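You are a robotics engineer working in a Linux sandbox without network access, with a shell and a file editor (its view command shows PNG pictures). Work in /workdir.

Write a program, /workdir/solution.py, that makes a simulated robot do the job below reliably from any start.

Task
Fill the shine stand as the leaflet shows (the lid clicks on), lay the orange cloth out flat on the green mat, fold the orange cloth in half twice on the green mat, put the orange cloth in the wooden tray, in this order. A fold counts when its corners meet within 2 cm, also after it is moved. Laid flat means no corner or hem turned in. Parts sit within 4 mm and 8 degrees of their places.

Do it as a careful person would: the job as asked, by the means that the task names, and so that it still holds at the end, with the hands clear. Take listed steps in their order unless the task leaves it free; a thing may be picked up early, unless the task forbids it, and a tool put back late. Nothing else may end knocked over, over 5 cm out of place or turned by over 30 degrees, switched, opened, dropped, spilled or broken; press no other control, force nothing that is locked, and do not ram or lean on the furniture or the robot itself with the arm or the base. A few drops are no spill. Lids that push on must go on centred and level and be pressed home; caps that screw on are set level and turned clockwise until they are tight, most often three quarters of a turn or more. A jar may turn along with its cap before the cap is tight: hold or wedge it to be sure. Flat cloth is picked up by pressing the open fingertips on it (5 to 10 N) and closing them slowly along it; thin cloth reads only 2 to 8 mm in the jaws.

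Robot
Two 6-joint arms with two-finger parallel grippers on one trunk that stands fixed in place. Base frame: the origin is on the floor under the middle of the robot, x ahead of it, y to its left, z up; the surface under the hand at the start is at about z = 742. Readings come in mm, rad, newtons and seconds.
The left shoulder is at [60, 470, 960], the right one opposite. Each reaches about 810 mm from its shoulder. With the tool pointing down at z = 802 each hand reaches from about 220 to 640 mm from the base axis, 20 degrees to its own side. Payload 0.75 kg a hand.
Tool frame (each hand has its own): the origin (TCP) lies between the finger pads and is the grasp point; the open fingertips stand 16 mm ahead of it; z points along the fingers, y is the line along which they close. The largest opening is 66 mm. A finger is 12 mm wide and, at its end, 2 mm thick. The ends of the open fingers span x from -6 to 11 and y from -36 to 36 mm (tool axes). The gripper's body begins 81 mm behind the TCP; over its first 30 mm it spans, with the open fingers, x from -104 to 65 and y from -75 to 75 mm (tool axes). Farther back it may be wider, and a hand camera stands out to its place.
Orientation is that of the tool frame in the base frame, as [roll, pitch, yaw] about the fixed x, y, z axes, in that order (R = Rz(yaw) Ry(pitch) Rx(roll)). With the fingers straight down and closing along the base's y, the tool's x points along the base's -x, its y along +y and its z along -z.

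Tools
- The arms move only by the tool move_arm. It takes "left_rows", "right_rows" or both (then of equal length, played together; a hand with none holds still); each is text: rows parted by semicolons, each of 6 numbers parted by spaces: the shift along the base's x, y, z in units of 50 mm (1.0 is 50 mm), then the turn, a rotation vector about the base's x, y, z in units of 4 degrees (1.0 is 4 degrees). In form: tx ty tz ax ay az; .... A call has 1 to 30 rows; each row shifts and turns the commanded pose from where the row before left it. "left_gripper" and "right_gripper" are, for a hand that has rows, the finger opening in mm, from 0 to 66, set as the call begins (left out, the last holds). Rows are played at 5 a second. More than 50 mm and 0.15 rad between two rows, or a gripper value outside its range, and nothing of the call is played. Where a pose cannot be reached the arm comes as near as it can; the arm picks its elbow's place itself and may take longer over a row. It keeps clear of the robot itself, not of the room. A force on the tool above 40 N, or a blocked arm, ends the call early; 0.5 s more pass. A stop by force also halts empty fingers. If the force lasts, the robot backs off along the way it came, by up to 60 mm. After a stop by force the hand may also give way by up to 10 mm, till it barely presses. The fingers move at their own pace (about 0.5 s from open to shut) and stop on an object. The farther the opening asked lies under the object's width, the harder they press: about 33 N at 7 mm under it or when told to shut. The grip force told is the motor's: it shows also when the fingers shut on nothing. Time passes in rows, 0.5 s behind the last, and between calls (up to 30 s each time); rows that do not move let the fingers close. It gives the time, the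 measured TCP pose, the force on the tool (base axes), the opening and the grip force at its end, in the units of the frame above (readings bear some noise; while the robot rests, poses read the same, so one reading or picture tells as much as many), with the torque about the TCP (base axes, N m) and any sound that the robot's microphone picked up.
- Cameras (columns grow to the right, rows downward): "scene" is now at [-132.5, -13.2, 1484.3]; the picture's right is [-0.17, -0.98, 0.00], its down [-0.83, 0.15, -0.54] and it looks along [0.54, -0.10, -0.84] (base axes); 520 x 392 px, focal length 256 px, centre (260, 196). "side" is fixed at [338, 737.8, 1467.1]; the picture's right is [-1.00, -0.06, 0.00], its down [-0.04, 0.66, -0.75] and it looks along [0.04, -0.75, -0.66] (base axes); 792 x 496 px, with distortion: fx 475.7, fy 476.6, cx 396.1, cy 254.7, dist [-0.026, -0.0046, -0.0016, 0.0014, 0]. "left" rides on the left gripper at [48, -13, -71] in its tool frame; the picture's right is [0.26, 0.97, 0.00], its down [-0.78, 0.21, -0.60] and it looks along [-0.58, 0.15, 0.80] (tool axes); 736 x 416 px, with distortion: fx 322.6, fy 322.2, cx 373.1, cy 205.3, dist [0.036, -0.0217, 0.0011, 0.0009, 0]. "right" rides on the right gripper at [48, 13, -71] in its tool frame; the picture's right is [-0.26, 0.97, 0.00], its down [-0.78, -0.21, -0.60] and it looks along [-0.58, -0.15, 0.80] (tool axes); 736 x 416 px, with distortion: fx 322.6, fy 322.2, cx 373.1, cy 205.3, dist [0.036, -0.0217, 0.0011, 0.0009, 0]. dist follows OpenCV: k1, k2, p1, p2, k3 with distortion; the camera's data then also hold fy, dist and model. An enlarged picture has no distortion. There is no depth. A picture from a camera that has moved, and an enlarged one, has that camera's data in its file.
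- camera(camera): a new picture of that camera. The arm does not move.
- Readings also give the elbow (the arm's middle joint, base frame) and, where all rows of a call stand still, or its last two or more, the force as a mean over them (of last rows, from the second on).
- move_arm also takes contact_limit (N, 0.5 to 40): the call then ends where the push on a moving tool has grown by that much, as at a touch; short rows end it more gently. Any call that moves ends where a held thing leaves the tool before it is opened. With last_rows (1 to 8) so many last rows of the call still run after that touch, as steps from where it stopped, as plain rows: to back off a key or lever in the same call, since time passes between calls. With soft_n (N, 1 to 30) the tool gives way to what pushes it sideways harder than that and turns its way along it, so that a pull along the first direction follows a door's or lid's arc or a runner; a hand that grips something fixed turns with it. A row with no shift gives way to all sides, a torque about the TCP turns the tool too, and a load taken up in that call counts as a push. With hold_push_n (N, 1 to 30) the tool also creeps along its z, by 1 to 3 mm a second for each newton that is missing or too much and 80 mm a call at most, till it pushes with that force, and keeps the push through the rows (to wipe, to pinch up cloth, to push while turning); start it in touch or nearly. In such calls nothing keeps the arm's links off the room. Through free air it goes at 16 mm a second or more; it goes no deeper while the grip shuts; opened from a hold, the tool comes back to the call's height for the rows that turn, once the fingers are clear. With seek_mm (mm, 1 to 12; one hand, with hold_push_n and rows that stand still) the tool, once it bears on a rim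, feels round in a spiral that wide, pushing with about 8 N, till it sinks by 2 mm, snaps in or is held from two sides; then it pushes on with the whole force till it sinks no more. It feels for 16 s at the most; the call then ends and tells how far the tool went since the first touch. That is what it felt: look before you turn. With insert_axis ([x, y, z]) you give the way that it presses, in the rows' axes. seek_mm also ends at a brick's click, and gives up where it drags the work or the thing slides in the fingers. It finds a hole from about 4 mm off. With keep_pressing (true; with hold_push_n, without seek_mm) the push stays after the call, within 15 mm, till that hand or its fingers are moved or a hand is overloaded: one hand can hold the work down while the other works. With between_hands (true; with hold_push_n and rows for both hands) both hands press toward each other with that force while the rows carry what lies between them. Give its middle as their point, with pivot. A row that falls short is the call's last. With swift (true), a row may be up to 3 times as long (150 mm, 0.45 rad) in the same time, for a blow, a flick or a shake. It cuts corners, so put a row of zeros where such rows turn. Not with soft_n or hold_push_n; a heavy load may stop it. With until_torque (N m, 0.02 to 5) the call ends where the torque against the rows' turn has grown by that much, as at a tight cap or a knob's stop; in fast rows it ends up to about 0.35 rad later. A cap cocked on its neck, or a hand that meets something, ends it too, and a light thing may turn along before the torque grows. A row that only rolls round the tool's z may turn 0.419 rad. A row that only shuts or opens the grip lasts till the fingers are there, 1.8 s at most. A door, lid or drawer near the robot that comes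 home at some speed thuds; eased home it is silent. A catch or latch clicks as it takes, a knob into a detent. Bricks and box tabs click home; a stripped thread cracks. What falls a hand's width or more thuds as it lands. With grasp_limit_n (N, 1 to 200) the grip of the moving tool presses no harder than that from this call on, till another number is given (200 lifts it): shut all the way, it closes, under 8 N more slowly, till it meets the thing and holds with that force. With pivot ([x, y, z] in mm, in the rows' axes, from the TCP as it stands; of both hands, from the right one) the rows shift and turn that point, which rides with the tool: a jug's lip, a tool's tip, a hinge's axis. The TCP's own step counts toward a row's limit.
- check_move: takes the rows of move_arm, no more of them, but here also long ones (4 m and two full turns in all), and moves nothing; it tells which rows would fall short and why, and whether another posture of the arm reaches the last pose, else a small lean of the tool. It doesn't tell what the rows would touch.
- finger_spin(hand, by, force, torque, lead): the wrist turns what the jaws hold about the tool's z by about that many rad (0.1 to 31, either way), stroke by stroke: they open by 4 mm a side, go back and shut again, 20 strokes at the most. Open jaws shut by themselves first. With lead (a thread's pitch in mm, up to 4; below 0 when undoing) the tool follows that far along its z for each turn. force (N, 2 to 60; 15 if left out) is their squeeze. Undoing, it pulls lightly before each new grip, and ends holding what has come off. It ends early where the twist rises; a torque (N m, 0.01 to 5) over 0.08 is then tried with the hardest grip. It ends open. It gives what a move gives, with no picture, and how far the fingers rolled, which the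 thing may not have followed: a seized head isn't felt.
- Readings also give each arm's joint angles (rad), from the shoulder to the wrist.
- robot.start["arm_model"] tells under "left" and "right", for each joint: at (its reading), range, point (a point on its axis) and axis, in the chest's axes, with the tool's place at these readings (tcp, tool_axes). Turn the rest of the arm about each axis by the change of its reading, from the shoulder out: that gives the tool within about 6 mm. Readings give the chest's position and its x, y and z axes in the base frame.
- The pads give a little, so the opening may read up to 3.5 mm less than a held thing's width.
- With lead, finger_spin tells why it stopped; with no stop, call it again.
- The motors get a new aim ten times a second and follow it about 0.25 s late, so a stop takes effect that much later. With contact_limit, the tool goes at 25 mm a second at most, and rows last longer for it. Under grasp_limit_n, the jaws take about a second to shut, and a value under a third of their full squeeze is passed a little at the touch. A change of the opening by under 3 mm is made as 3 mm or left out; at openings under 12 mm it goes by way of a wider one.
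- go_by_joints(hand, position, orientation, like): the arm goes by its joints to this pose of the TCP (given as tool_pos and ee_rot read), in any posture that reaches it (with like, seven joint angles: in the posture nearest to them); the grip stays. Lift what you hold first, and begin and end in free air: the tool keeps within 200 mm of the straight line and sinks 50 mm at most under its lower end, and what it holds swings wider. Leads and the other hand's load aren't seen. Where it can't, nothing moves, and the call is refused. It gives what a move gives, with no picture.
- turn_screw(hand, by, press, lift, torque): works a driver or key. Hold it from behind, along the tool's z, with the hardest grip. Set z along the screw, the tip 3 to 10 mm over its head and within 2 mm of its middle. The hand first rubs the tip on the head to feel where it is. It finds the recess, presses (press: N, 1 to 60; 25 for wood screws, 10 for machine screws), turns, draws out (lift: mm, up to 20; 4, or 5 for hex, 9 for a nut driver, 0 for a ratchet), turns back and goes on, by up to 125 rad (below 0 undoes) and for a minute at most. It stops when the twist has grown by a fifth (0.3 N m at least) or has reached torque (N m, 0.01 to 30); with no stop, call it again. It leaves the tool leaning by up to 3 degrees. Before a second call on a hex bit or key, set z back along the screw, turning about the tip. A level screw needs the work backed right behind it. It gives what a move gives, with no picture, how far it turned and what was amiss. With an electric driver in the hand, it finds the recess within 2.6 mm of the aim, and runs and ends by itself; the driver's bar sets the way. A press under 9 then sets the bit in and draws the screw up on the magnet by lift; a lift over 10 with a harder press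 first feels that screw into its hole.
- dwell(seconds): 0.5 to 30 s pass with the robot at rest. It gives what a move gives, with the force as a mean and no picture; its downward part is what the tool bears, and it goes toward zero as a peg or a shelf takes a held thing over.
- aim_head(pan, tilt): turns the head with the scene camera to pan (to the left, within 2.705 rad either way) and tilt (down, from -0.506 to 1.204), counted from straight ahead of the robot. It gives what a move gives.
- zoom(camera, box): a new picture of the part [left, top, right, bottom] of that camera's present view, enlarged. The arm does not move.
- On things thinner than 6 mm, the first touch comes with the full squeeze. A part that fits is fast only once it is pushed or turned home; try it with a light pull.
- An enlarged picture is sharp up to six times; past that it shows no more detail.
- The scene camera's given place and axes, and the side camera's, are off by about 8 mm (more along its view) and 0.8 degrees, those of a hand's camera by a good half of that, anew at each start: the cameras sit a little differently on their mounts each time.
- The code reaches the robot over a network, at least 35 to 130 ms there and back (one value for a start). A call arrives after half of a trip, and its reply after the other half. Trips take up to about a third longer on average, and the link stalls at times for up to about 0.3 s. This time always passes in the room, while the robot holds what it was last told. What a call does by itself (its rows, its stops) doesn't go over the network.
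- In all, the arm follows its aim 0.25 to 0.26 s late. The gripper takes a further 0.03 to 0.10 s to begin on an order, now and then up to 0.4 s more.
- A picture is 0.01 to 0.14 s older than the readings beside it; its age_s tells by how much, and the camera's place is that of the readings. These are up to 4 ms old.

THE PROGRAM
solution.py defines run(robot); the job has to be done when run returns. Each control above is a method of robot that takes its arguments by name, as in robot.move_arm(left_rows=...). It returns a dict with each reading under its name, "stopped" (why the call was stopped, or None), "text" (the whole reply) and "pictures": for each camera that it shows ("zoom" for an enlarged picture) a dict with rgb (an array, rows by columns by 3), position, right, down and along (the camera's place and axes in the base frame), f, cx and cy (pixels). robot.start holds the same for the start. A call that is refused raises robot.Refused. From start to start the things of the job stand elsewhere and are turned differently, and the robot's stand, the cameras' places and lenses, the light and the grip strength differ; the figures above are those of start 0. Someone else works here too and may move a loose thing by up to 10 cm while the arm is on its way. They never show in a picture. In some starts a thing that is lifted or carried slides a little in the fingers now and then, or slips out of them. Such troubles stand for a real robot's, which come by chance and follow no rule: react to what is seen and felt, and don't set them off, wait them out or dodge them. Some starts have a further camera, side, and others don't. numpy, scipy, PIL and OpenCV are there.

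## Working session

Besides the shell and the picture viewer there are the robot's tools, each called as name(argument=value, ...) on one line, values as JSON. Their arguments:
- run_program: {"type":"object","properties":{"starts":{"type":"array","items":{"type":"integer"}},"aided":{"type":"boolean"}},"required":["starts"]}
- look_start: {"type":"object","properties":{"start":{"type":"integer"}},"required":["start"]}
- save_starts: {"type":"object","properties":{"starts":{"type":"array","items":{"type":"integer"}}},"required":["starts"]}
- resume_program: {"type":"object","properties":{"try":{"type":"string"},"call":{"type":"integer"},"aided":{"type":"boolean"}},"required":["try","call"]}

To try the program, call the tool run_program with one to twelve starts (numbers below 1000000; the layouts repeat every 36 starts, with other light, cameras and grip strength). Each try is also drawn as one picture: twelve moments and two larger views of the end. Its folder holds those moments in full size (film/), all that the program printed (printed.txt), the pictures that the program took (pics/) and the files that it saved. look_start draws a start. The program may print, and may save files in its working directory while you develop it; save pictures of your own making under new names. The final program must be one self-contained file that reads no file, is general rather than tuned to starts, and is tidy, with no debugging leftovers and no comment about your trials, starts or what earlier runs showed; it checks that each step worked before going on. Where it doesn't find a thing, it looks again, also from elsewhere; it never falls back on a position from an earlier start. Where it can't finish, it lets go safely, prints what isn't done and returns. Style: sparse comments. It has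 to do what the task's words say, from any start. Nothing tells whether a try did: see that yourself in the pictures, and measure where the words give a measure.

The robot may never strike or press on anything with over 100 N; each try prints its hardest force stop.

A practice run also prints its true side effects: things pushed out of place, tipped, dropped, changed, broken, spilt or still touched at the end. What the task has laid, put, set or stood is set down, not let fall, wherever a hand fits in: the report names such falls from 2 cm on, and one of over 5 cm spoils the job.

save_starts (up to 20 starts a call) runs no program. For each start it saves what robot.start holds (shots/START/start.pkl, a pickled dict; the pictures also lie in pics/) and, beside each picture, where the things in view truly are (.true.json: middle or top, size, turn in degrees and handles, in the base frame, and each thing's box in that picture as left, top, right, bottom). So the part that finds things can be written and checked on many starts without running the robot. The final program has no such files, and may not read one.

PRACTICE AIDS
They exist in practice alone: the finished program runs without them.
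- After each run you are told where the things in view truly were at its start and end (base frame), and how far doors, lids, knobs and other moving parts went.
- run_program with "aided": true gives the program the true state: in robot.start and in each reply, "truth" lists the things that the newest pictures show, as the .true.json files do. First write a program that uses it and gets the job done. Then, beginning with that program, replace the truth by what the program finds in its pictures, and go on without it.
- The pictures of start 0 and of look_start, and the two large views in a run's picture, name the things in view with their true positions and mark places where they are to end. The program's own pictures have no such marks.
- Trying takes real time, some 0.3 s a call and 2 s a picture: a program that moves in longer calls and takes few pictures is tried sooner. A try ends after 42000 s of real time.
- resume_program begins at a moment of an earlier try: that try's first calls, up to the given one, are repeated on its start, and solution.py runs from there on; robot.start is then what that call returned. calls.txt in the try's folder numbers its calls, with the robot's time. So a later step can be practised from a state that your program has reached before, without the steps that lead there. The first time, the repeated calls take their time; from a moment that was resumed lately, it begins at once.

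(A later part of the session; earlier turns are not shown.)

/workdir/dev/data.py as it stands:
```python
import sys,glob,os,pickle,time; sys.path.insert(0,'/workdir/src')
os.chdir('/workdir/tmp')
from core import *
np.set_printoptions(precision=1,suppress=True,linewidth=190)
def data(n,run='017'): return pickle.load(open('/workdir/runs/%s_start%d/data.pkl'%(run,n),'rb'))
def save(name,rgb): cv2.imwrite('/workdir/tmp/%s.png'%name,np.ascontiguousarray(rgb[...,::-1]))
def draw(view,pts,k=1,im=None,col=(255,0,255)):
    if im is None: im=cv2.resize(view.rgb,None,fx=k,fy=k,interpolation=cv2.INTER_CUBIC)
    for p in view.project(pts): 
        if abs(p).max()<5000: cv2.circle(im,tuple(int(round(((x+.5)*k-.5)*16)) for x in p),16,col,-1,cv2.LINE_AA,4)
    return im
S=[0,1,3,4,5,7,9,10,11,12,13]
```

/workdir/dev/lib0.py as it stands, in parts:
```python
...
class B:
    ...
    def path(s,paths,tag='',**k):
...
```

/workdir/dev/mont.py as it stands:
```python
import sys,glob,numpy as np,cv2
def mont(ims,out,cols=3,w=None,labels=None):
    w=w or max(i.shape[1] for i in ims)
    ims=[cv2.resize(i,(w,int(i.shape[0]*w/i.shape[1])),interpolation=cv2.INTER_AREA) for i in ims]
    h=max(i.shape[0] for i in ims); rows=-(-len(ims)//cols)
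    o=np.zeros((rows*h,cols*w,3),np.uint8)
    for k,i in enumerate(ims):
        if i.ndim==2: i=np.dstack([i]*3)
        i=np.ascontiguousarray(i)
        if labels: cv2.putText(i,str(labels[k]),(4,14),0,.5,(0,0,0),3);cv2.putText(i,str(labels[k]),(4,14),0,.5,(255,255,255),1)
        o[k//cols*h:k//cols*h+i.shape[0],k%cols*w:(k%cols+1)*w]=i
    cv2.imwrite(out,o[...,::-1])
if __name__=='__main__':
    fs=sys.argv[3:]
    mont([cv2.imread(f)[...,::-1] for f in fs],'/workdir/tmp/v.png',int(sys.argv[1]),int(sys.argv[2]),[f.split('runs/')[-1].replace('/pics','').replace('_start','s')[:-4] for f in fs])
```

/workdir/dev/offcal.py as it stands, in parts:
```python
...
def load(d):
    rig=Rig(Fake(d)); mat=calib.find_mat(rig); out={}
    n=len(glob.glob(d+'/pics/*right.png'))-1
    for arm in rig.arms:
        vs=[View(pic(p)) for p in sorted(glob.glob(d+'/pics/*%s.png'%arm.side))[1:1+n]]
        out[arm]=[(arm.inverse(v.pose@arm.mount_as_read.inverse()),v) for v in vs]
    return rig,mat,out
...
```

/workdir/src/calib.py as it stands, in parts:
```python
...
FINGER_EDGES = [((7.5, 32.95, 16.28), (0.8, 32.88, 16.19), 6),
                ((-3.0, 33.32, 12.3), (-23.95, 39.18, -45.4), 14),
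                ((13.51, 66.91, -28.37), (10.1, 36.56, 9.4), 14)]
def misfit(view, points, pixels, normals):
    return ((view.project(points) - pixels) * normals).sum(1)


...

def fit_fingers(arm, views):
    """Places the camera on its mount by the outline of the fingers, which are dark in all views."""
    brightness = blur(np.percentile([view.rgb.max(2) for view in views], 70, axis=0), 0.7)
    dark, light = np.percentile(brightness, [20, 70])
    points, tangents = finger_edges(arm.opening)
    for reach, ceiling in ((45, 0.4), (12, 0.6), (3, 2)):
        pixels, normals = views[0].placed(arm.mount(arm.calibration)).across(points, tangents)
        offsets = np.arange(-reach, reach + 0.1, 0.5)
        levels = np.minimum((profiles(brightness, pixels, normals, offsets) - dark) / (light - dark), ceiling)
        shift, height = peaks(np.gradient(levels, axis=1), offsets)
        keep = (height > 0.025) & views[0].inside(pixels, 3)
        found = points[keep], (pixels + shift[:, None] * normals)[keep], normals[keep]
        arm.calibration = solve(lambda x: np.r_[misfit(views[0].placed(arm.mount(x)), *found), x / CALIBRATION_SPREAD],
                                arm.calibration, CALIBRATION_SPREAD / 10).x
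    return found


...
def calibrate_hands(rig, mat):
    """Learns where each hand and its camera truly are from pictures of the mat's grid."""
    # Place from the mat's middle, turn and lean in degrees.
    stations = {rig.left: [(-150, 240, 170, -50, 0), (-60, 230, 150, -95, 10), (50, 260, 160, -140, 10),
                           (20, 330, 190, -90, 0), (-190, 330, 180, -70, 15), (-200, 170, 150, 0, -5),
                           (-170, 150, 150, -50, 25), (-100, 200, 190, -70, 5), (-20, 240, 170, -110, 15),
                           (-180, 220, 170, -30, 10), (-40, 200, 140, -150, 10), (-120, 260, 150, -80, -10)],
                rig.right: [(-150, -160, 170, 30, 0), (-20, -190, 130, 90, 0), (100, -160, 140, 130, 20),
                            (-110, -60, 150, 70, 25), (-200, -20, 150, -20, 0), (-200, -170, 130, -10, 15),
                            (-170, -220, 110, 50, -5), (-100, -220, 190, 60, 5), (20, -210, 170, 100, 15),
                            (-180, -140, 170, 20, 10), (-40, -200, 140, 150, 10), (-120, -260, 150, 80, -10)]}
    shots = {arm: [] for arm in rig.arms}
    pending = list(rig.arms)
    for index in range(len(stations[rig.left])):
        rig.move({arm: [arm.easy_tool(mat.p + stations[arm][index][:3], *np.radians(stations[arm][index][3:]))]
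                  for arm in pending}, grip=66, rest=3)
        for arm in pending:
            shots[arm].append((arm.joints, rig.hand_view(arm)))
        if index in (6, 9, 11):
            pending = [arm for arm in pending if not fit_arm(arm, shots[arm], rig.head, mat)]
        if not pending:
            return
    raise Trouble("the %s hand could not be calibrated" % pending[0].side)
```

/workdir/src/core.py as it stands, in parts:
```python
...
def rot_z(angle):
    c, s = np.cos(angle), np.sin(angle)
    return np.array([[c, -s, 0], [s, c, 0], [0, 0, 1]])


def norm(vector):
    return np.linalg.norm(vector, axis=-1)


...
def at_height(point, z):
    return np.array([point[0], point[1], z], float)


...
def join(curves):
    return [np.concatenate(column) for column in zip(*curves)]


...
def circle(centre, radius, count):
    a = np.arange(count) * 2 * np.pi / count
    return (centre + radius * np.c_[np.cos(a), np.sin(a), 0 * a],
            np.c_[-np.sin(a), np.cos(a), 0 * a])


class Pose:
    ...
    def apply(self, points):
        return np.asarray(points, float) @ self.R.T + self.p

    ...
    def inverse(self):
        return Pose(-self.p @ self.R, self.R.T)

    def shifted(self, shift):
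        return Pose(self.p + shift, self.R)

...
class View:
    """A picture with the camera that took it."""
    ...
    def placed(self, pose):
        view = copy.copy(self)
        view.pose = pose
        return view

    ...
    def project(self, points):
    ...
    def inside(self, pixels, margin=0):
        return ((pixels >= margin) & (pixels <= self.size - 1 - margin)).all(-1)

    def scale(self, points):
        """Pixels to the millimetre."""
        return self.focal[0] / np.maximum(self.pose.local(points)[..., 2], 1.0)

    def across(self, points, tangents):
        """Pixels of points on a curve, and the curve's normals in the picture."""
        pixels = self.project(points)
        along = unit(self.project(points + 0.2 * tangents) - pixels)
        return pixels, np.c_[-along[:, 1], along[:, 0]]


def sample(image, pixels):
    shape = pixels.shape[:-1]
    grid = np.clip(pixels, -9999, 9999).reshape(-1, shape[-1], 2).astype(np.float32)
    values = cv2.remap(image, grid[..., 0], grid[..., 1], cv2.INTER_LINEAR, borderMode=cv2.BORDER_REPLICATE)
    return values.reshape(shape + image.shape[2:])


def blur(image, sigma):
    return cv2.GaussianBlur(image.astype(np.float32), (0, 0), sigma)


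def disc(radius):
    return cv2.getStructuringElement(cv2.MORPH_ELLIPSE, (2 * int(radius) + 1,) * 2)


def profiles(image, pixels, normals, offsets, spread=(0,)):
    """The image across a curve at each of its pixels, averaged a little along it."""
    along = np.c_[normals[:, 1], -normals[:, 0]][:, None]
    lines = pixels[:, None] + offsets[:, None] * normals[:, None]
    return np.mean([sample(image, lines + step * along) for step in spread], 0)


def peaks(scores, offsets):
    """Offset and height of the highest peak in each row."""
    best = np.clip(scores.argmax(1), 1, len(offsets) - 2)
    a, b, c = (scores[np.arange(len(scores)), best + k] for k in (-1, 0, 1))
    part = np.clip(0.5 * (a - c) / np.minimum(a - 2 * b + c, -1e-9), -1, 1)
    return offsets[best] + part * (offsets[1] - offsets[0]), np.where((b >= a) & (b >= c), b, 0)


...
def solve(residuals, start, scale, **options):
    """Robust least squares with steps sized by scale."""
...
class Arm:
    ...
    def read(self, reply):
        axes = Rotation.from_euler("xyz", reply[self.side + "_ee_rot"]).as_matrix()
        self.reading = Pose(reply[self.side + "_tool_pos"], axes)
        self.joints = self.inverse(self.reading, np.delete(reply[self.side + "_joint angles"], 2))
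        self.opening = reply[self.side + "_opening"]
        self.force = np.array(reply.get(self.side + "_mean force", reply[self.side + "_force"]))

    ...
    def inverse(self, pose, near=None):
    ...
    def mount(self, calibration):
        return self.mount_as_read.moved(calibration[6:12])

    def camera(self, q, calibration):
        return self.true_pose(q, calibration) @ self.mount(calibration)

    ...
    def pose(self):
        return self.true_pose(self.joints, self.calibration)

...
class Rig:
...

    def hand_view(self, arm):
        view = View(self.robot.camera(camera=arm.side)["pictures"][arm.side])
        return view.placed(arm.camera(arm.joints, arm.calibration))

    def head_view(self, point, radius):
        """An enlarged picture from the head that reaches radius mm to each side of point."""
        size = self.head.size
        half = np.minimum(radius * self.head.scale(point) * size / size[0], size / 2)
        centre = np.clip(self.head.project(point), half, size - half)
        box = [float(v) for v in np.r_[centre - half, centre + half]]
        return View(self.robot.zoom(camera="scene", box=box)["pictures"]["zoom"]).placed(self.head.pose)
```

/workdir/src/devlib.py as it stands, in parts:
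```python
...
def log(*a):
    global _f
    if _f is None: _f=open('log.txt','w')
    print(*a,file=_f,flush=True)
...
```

View /workdir/tmp/v.png

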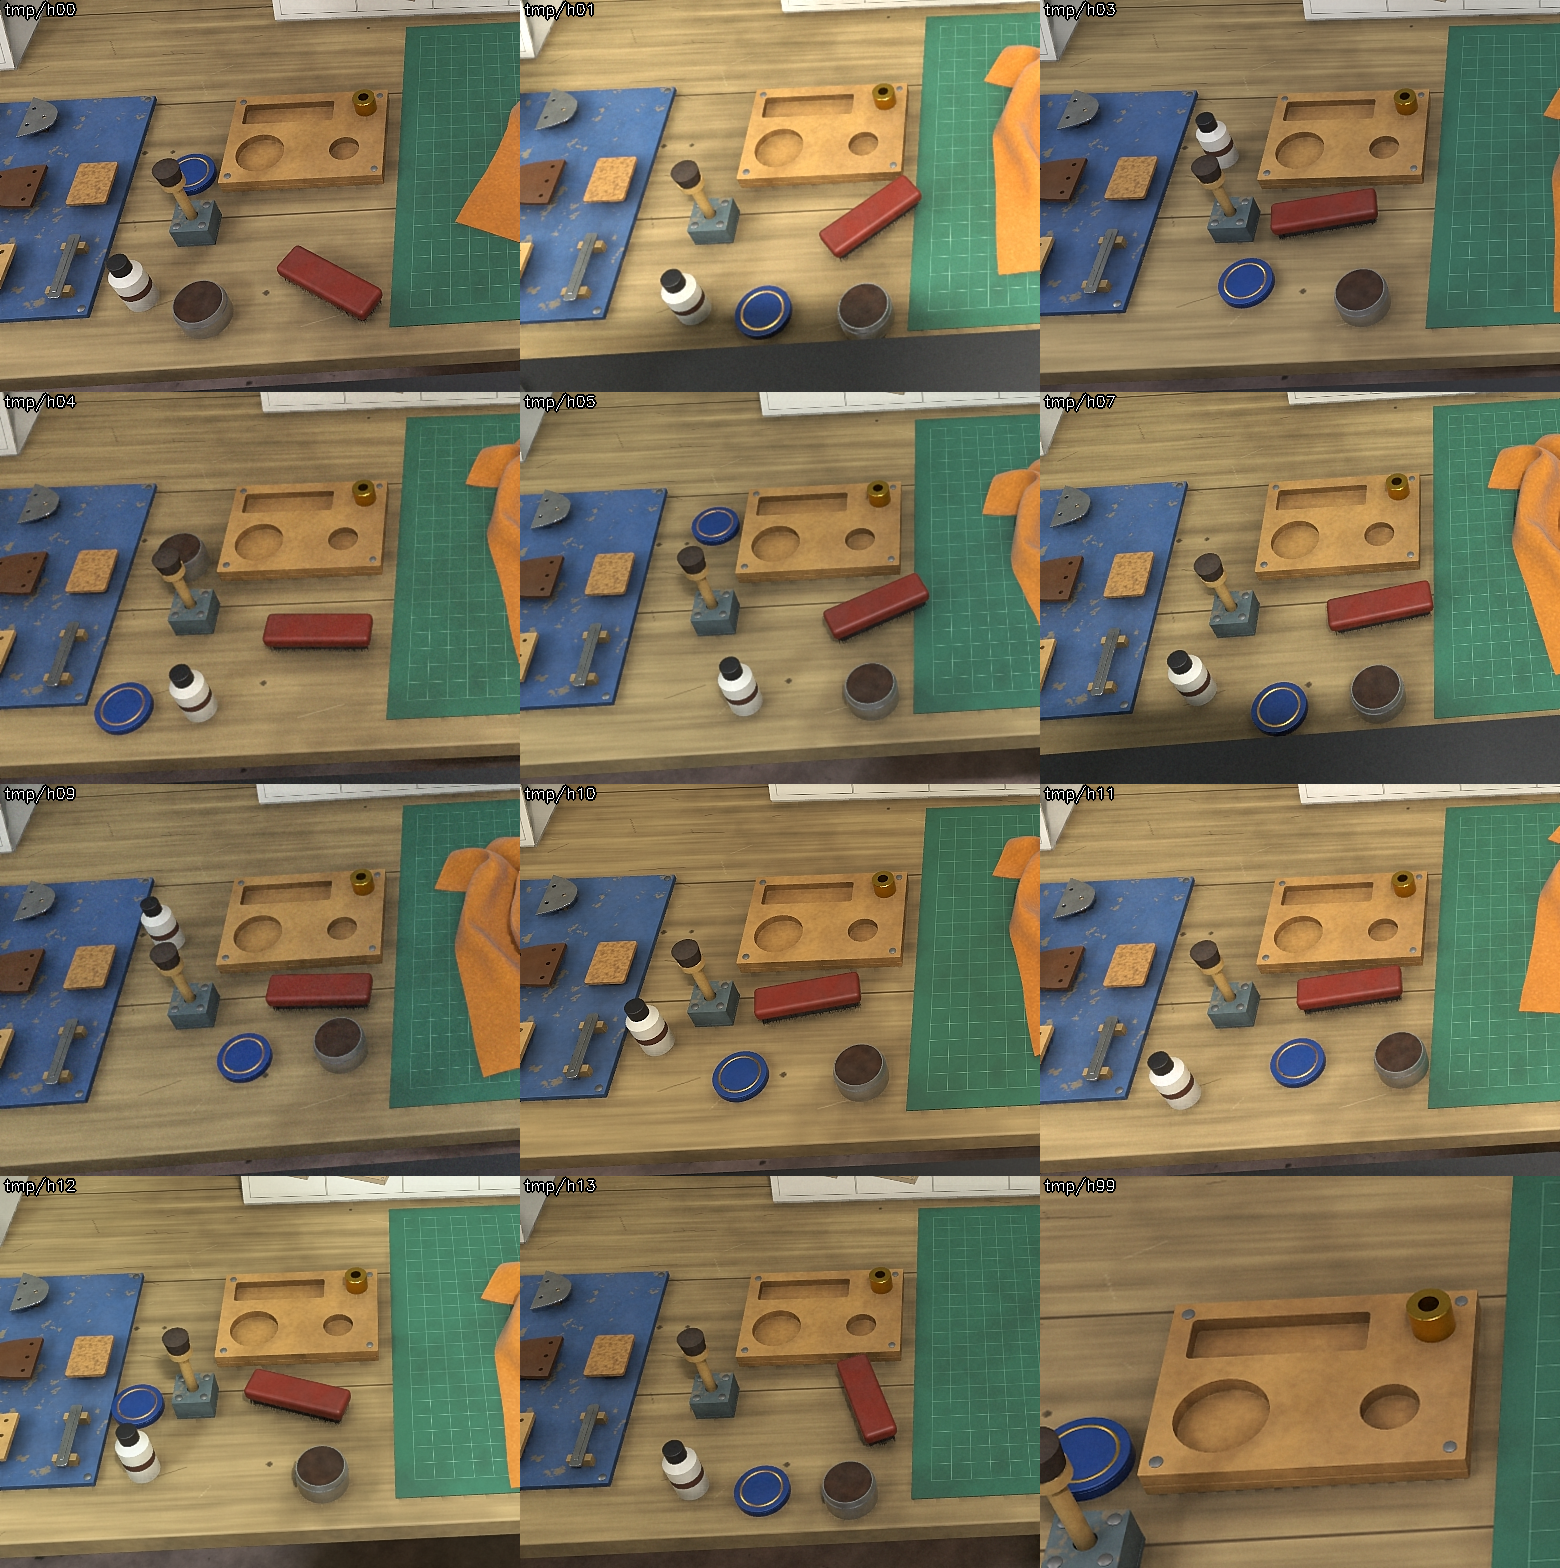

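```bash
cd /workdir/dev; python3 -c "
from data import *
D=data(1)[0]
for i,n in enumerate(['zsmall wax tin','zwhite lotion bottle','zred shine brush','zdauber','zblue tin lid','h3']): save('g%d'%i,D[n].rgb)"; cd ..; python3 dev/mont.py 2 736 tmp/g[0-5].png
```

```text
(no output)
```

View /workdir/tmp/v.png

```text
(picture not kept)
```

```bash
cd /workdir && cat > src/things.py <<'E'
from core import *
from calib import *

# ---------------------------------------------------------------- rigid things

# Weights on the logarithms of red, green and blue that tell a piece from what is round it.
DARK, LIGHT, BLUE, YELLOW, RED = np.array([[-0.2, -0.3, -0.3], [0, 0.2, 0.7], [-0.6, 0, 0.6], [0.4, 0.3, -0.7],
                                           [0.8, -1.1, 0.3]])


def lathe(*rings, at=(0, 0)):
    """Points on circles, each given as (radius, height)."""
    return np.concatenate([circle(at_height(at, z), radius, 48)[0] for radius, z in rings])


def slab(half_x, half_y, low, high, rounding=0.0, at=(0, 0)):
    ball = lathe(*[(np.cos(a), np.sin(a)) for a in np.linspace(-1.5, 1.5, 9)])[::3] if rounding else np.zeros((1, 3))
    corners = [(at[0] + x * (half_x - rounding), at[1] + y * (half_y - rounding), z)
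               for x in (-1, 1) for y in (-1, 1) for z in (low + rounding, high - rounding)]
    return np.concatenate([corner + rounding * ball for corner in corners])


def log_colours(rgb):
    return np.log(blur(rgb, 0.7) + 8)


def silhouette(view, pose, pieces):
    """Points, pixels, outward normals and tints along the outlines of convex pieces, the top one first."""
    found, hulls = [], []
    for points, tint in pieces:
        pixels = view.project(pose.apply(points)).astype(np.float32)
        ring = cv2.convexHull(pixels, returnPoints=False)[:, 0]
        ring = np.r_[ring, ring[0]]
        run = np.r_[0, np.cumsum(norm(np.diff(points[ring], axis=0)))]
        stops = np.linspace(0, run[-1], int(np.clip(run[-1] / 3, 16, 90)), endpoint=False) + 0.1
        spots, ahead = (np.stack([np.interp(stops + shift, run, column) for column in points[ring].T], -1)
                        for shift in (0, 0.2))
        at, normals = view.across(pose.apply(spots), (ahead - spots) @ pose.R.T)
        keep = view.inside(at, 3) & (sample(view.hidden, at[None])[0] == 0)
        for hull in hulls:
            keep &= [cv2.pointPolygonTest(hull, (float(x), float(y)), True) < -1 for x, y in at]
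        hulls.append(pixels[ring])
        found.append((spots[keep], at[keep], normals[keep], np.tile(tint, (keep.sum(), 1))))
    return join(found)


def match_edges(view, colours, pose, pieces, reach):
    """Finds the pieces' outlines within reach mm; also tells how many points were sought."""
    points, pixels, normals, tints = silhouette(view, pose, pieces)
    if len(points) == 0:
        return (points, pixels, normals), 0
    span = np.ceil(max(reach * view.scale(pose.apply(points)).mean(), 2))
    offsets = np.arange(-span, span + 0.1, 0.5)
    slopes = -np.gradient((profiles(colours, pixels, normals, offsets, (-1, 0, 1)) * tints[:, None]).sum(2), axis=1)
    shift, height = peaks(slopes * (1 - 0.5 * (offsets / span) ** 2), offsets)
    keep = height > 0.018
    return (points[keep], (pixels + shift[:, None] * normals)[keep], normals[keep]), len(points)


def fit_pose(views, pieces, pose, spread, reaches=(6, 3, 1.5, 0.8), pivot=(0, 0, 0)):
    """The pose that fits the pictures best, and the share of the outline that is seen there.

    spread tells how far the pose may shift along, and turn about, its own axes at pivot."""
    colours = [log_colours(view.rgb) for view in views]
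    free = np.diag(np.array(spread, float))[np.flatnonzero(spread)]
    x, support = np.zeros(len(free)), 0.0

    def place(x):
        return pose @ Pose(pivot).moved(x @ free) @ Pose(pivot).inverse()

    def errors(x):
        moved = place(x)
        return np.concatenate([misfit(view, moved.apply(points), pixels, normals)
                               for view, (points, pixels, normals) in zip(views, matches)])

    for reach in reaches:
        matches, sought = zip(*[match_edges(*pair, place(x), pieces, reach) for pair in zip(views, colours)])
        if len(errors(x)) < 14:
            return pose, 0.0
        slack = max(0.5, reach * views[0].scale(pose.apply(pivot)) / 4)
        x = solve(lambda x: np.r_[errors(x), x * 0.5], x, np.full(len(x), 0.1), loss="cauchy", f_scale=slack).x
        support = (np.abs(errors(x)) < 2 * slack).sum() / max(sum(sought), 30)
    return place(x), support
E
cat > dev/t_dim.py <<'E'
from data import *
from things import *
M={'small wax tin':(lambda d:[(lathe((d[0],d[1])),DARK),(lathe((d[2],d[1]),(26,d[3]),(26,0)),BLUE)],[22.5,29,23.5,21]),
'blue tin lid':(lambda d:[(lathe((d[0],d[2])),BLUE),(lathe((d[1],d[2])),YELLOW),(lathe((d[3],d[4]),(d[3],0)),BLUE)],[19,21,10,27,9.5]),
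'white lotion bottle':(lambda d:[(lathe((d[0],d[1]),(d[0],d[2])),DARK),(lathe((d[0],d[2]),(d[6],d[3]),(d[6],d[4])),LIGHT),(lathe((d[6],d[4]),(d[6],d[5])),DARK),(lathe((d[6],d[5]),(d[6],0)),BLUE)],[9,70,57,50,32,20,16]),
'dauber':(lambda d:[(lathe((d[0],d[1]),(d[2],d[3])),DARK),(lathe((d[4],d[3]),(d[4],d[5])),YELLOW),(lathe((d[6],d[5]),(d[6],28)),YELLOW)],[13,106,11,89,12,82,5]),
'red shine brush':(lambda d:[(slab(d[0],d[1],d[2],d[3],d[4]),RED)],[55,17.5,14,30,5])}
k=0
for name,(f,d0) in M.items():
  for n in (0,1,3):
    D,T,mat=data(n); t=T[name]; P=Pose(at_height(t['p'],744 if name=='dauber' else 740),rot_z(np.radians(t['yaw'])+mat.yaw))
    views=[D[x] for x in('z'+name,'h0','h1','head')]; cs=[log_colours(v.rgb) for v in views]; d=np.array(d0,float)
    Ps=[fit_pose([v],f(d),P,[5,5,0,0,0,.05*('brush' in name)])[0] for v in views]
    for reach in (2.5,1.5,.8,.6):
        ms=[match_edges(v,c,p,f(d),reach)[0] for v,c,p in zip(views,cs,Ps)]
        base=np.concatenate([p for p,_ in f(d)]); 
        def res(x):
            out=[(x[:len(d)]-d0)*.2]
            for i,(v,p,(pts,px,nm)) in enumerate(zip(views,Ps,ms)):
                p=p.shifted(np.r_[x[len(d)+2*i:][:2],0]); e=np.array([(v.project(p.apply(q))@nm.T).max(0)-(px*nm).sum(1) for q,_ in f(x)])
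                if i not in W: W[i]=abs(e).argmin(0)
                out.append(e[W[i],np.arange(len(px))])
            return np.concatenate(out)
        W={}; x0=np.r_[d,np.zeros(8)]; x=solve(res,x0,np.ones(len(x0))*.3,loss='cauchy').x; d=x[:len(d)]; Ps=[p.shifted(np.r_[x[len(d)+2*i:][:2],0]) for i,p in enumerate(Ps)]
    print(name,n,d.round(1),[(p.p-P.p)[:2].round(1).tolist() for p in Ps])
    if n==3: save('g%d'%k,draw(views[0],Ps[0].apply(silhouette(views[0],Ps[0],f(d))[0]))); k+=1
E
cd dev && python3 t_dim.py; cd ..; python3 dev/mont.py 3 500 tmp/g[0-4].png
```

```text
small wax tin 0 [-0.  28.6 23.5 21. ] [[-0.6, -0.6], [3.4, 2.3], [-2.8, 2.6], [-4.7, -3.3]]
small wax tin 1 [-0.  28.1 23.5 21. ] [[12.0, -16.8], [-14.5, 3.4], [4.1, -1.7], [-10.5, -2.8]]
small wax tin 3 [-0.  27.  23.5 21. ] [[10.9, -18.0], [0.5, -0.8], [12.0, 7.6], [-5.0, -6.1]]
blue tin lid 0 [-0.  21.  11.7 27.   9.5] [[0.7, 1.4], [-3.6, 1.3], [0.8, 5.1], [-2.2, 2.8]]
blue tin lid 1 [ 0.  21.   9.2 27.   9.5] [[0.7, 2.3], [5.2, 1.9], [4.3, 0.6], [-4.9, -0.9]]
blue tin lid 3 [-0.  21.  10.4 27.   9.5] [[0.8, 1.5], [-2.3, 4.2], [0.7, 1.6], [-3.4, -1.2]]
white lotion bottle 0 [-0.6 68.1 65.5 50.  32.  12.   0. ] [[0.1, -1.7], [-1.3, -9.4], [7.3, -5.0], [18.0, 0.1]]
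white lotion bottle 1 [-0.4 68.1 57.2 50.  32.  20.  -0. ] [[2.1, 0.3], [0.2, 1.4], [12.3, 3.9], [17.6, 12.7]]
white lotion bottle 3 [ -0.   66.   60.9  50.   32.   -9.2 -31.8] [[8.3, -11.9], [-44.1, -2.6], [-39.9, 12.9], [-34.4, -27.5]]
dauber 0 [ 12.8 106.    9.6  89.6  12.   74.1  -0. ] [[0.6, -4.8], [4.2, 1.5], [2.4, 0.5], [3.5, 3.1]]
dauber 1 [ 12.8 106.   10.9  89.   12.   73.1   0. ] [[-3.3, -2.5], [4.8, 1.9], [0.8, 2.1], [0.1, 0.1]]
dauber 3 [ 13.  106.    9.9  89.5  12.   74.   -0. ] [[-0.1, -3.2], [3.8, 0.7], [4.4, -0.5], [0.7, 1.0]]
red shine brush 0 [54.9  4.4 14.8 30.3  4.4] [[0.0, 0.0], [12.0, -1.0], [2.9, -1.9], [0.0, 0.0]]
red shine brush 1 [54.7  6.3 14.  29.1  6.4] [[-0.0, 0.0], [4.3, 10.4], [0.1, 0.0], [-1.0, -0.8]]
red shine brush 3 [53.1  5.1 13.6 25.1  5.1] [[-0.0, 0.0], [25.7, 21.0], [-21.9, 5.1], [-3.7, -0.5]]
```

View /workdir/tmp/v.png

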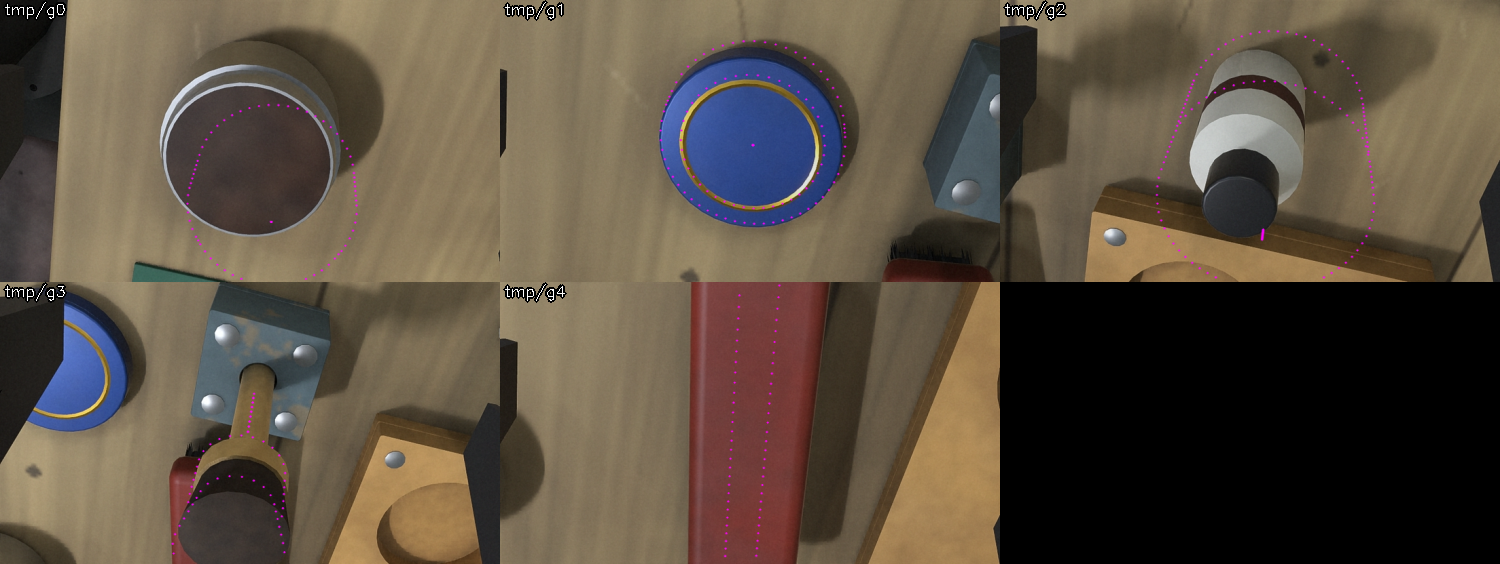

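```bash
cd /workdir && sed -i 's/cv2.convexHull(pixels, returnPoints=False)/cv2.convexHull(pixels, clockwise=True, returnPoints=False)/' src/things.py && cd dev && python3 t_dim.py; cd ..; python3 dev/mont.py 3 500 tmp/g[0-4].png
```

```text
small wax tin 0 [22.9 31.1 23.8 23.7] [[-0.1, 1.2], [-0.5, -0.1], [-0.6, 1.1], [-3.6, -2.1]]
small wax tin 1 [22.8 31.1 23.8 23.7] [[0.1, 1.2], [-0.3, 0.8], [0.0, 1.2], [-0.5, -0.2]]
small wax tin 3 [22.9 30.3 23.9 23. ] [[0.6, 0.5], [1.4, -0.4], [-0.4, -0.4], [-0.0, -0.3]]
blue tin lid 0 [18.9 21.1  9.4 26.9  9.1] [[-0.1, -0.2], [-0.7, -0.8], [-0.4, -0.3], [-3.6, -2.2]]
blue tin lid 1 [18.7 21.   9.4 26.8  8.7] [[-0.4, 0.4], [-0.5, 0.5], [-0.4, -0.6], [0.1, 0.7]]
blue tin lid 3 [18.9 21.   9.4 26.8  9.2] [[0.4, -0.2], [0.6, -0.5], [-0.5, -1.1], [0.7, 0.3]]
white lotion bottle 0 [ 9.7 68.6 55.2 47.2 30.3 21.  16.2] [[0.2, -1.0], [0.1, -0.3], [-1.0, -0.5], [-1.6, -1.6]]
white lotion bottle 1 [ 9.6 68.2 54.7 47.  30.1 21.  16.1] [[-0.4, -0.3], [0.1, 0.1], [-0.3, -0.5], [0.8, 0.5]]
white lotion bottle 3 [ 9.8 68.5 55.3 47.  30.4 21.  16.2] [[0.0, -1.1], [0.9, 0.1], [0.3, -1.0], [0.9, 0.6]]
dauber 0 [ 12.5 107.3  10.7  91.8  11.6  83.8   5.4] [[-0.4, 3.1], [-2.6, -0.7], [-0.2, 1.9], [-6.0, -4.2]]
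dauber 1 [ 12.5 107.   10.5  91.4  11.5  83.7   5.3] [[-0.9, 3.3], [-2.7, -0.4], [0.2, 2.1], [-2.1, -1.4]]
dauber 3 [ 12.6 107.1  10.7  91.8  11.8  83.3   5.4] [[0.2, 2.7], [-2.0, -0.6], [0.1, 0.9], [-2.6, -1.5]]
red shine brush 0 [54.1 17.1 16.9 32.9  5. ] [[0.1, 1.5], [-0.5, 0.6], [1.1, 3.7], [-4.8, -2.2]]
red shine brush 1 [53.9 16.9 17.1 34.9  5. ] [[-0.6, 3.0], [-1.5, 1.4], [0.5, 4.2], [-2.5, -0.4]]
red shine brush 3 [54.1 16.7 13.7 31.6  4.8] [[717.1, -710.2], [0.6, 0.0], [0.0, 0.3], [-0.4, 0.1]]
```

View /workdir/tmp/v.png

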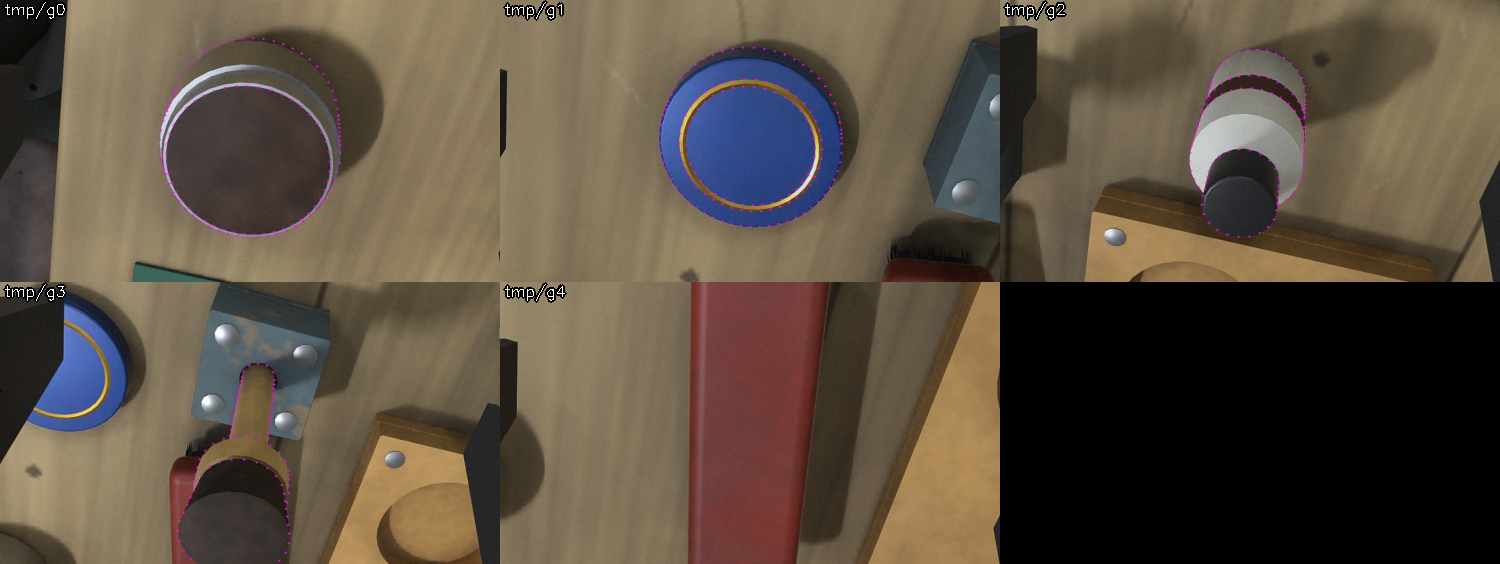

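```bash
cd /workdir && python3 - <<'E'
s=open('src/calib.py').read()
s=s.replace('''def fit_fingers(''','''def finger_mask(view, opening):
    """The part of a hand's picture that its fingers cover; the view is given in the tool's frame."""
    mask = np.zeros(view.rgb.shape[:2], np.uint8)
    for side in (1, -1):
        tip, inner, outer = view.project((np.array([edge[:2] for edge in FINGER_EDGES]) + [0, opening / 2 - 33, 0])
                                         * [1, side, 1])
        tip = tip + 0.2 * (tip - tip[::-1])
        wedge = [outer[1] + 9 * (outer[0] - outer[1]), *tip, inner[0] + 9 * (inner[1] - inner[0])]
        cv2.fillPoly(mask, [np.int32(wedge)], 1)
    return cv2.dilate(mask, disc(5))


def hand_view(rig, arm):
    view = View(rig.robot.camera(camera=arm.side)["pictures"][arm.side]).placed(arm.mount(arm.calibration))
    view.hidden = finger_mask(view, arm.opening)
    return view.placed(arm.camera(arm.joints, arm.calibration))


def fit_fingers(''').replace('rig.hand_view(arm)','hand_view(rig, arm)')
open('src/calib.py','w').write(s)
s=open('src/core.py').read()
a=s.index('    def hand_view'); b=s.index('    def head_view'); open('src/core.py','w').write(s[:a]+s[b:])
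E
cat >> dev/data.py <<'E'
def data(n,run='017'):
    import calib
    D,T,mat=pickle.load(open('/workdir/runs/%s_start%d/data.pkl'%(run,n),'rb'))
    p='/workdir/runs/%s_start%d/cal.pkl'%(run,n)
    L=pickle.load(open(p if os.path.exists(p) else '/workdir/cache/%d.pkl'%n,'rb'))[0].left
    for k,v in D.items():
        if v.dist.any(): v.hidden=calib.finger_mask(v.placed(L.mount(L.calibration)),66)
    return D,T,mat
E
cat > dev/t_dim.py <<'E'
from data import *
from things import *
def stand(d):
    z=d[0]
    return [(lathe((d[1],d[2]),at=d[3:5]),DARK),(lathe((d[5],d[2]),(d[5],z),at=d[3:5]),YELLOW),(lathe((d[6],z),at=d[7:9]),DARK),(lathe((d[9],z),at=d[10:12]),DARK),(slab(d[12],d[13],z,z,at=d[14:16]),DARK)]+[(lathe((d[16],z),(d[16]*.7,z+1),at=(x*d[17],y*d[18])),BLUE) for x in(-1,1) for y in(-1,1)]+[(slab(d[19],d[20],0,z),YELLOW)]
M={'small wax tin':(lambda d:[(lathe((d[0],d[1])),DARK),(lathe((d[2],d[1])),LIGHT)],[22.5,29,23.7]),
'blue tin lid':(lambda d:[(lathe((d[0],d[2])),BLUE),(lathe((d[1],d[2])),YELLOW),(lathe((d[3],d[4])),BLUE)],[19,21,10,27,9.5]),
'white lotion bottle':(lambda d:[(lathe((d[0],d[1]),(d[0],d[2])),DARK),(lathe((d[0],d[2]),(d[6],d[3]),(d[6],d[4])),LIGHT),(lathe((d[6],d[4]),(d[6],d[5])),DARK),(lathe((d[6],d[5]),(d[6],0)),BLUE)],[9.7,69,55,47,30,21,16]),
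'dauber':(lambda d:[(lathe((d[0],d[1]),(d[2],d[3])),DARK),(lathe((d[4],d[3]),(d[4],d[5])),YELLOW),(lathe((d[6],d[5]),(d[6],d[7])),YELLOW),(slab(d[8],d[8],-4,d[7]),BLUE)],[13,106,11,89,12,82,5,24,20]),
'red shine brush':(lambda d:[(slab(d[0],d[1],d[2],d[3],d[4]),RED)],[55,17.5,14,30,5]),
'stand':(stand,[17,6,36,37,-72,13,27,-24,42,17,-24,-52,15.5,52.5,36,17.5,4,56,81,65,90])}
k=0
for name,(f,d0) in M.items():
  R=[]
  for n in (0,1,3,4,5,9,10,11,13):
    D,T,mat=data(n); t=T.get(name,dict(p=mat.apply([25,330,0]),yaw=0)); P=Pose(at_height(t['p'],744 if name=='dauber' else 740),rot_z(np.radians(t['yaw'])+mat.yaw))
    if n>3 and name!='stand': continue
    views=[v for v in D.values() if v.dist.any()]; cs=[log_colours(v.rgb) for v in views]; x=np.r_[d0,0,0,0]; N=len(d0)
    def pl(x): return P.moved(np.r_[x[N:N+2],0,0,0,x[N+2]/100])
    for reach in (3,2,1,.6):
        ms=[match_edges(v,c,pl(x),f(x),reach)[0] for v,c in zip(views,cs)]
        def res(x):
            out=[(x-np.r_[d0,0,0,0])*.3]; p=pl(x); ff=f(x)
            for i,(v,(pts,px,nm)) in enumerate(zip(views,ms)):
                if not len(px): continue
                e=np.array([(v.project(p.apply(q))@nm.T).max(0)-(px*nm).sum(1) for q,_ in ff])
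                if i not in W: W[i]=np.array([abs((v.project(p.apply(q))@nm.T).max(0)-(v.project(p.apply(pts))*nm).sum(1)) for q,_ in ff]).argmin(0)
                out.append(e[W[i],np.arange(len(px))])
            return np.concatenate(out)
        W={}; x=solve(res,x,np.ones(len(x))*.3,loss='cauchy',f_scale=.7).x
    R.append(x)
    if n==3 and name=='stand':
        for k,h in enumerate(('h2','h3')): save('g%d'%k,draw(D[h],pl(x).apply(silhouette(D[h],pl(x),f(x))[0]),2)[:560,300:1100])
  print(name,np.median(R,0),'\n   sd',np.std(R,0))
E
cd dev && python3 t_dim.py; cd ..; python3 dev/mont.py 2 750 tmp/g[0-1].png
```

```text
small wax tin [22.7 29.4 24.7  0.   0.1  0.1] 
   sd [0.  0.4 0.1 0.3 0.  0.2]
blue tin lid [18.4 21.4  9.9 27.2  8.1 -0.4 -0.1  0.2] 
   sd [0.1 0.1 0.2 0.1 0.2 0.3 0.3 0.1]
white lotion bottle [ 9.5 69.7 56.5 48.5 31.2 22.6 16.  -0.1 -0.2 -0. ] 
   sd [0.  0.6 0.3 0.3 0.2 0.  0.1 0.1 0.1 0. ]
dauber [ 12.7 104.1  11.   88.3  11.4  78.6   5.5  24.3  19.4  -0.    0.2   1.3] 
   sd [0.  0.3 0.1 0.4 0.3 1.4 0.  0.3 0.  0.2 0.2 1.3]
red shine brush [54.2 16.3 12.8 30.9  4.1  0.3  0.1  0.5] 
   sd [0.1 0.3 0.6 0.3 0.5 0.4 0.2 0.6]
stand [ 18.1   5.4  38.2  35.5 -66.4  12.   26.9 -24.3  50.1  16.7 -24.4 -45.   15.1  52.1  35.6  25.    3.5  56.4  81.2  65.3  91.    0.7  -4.7   0.2] 
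   sd [0.8 0.1 0.9 0.6 0.9 0.1 0.1 0.1 0.9 0.1 0.5 0.8 0.1 0.1 0.3 1.  0.6 0.3 0.1 0.5 0.9 0.4 1.  0.4]
```

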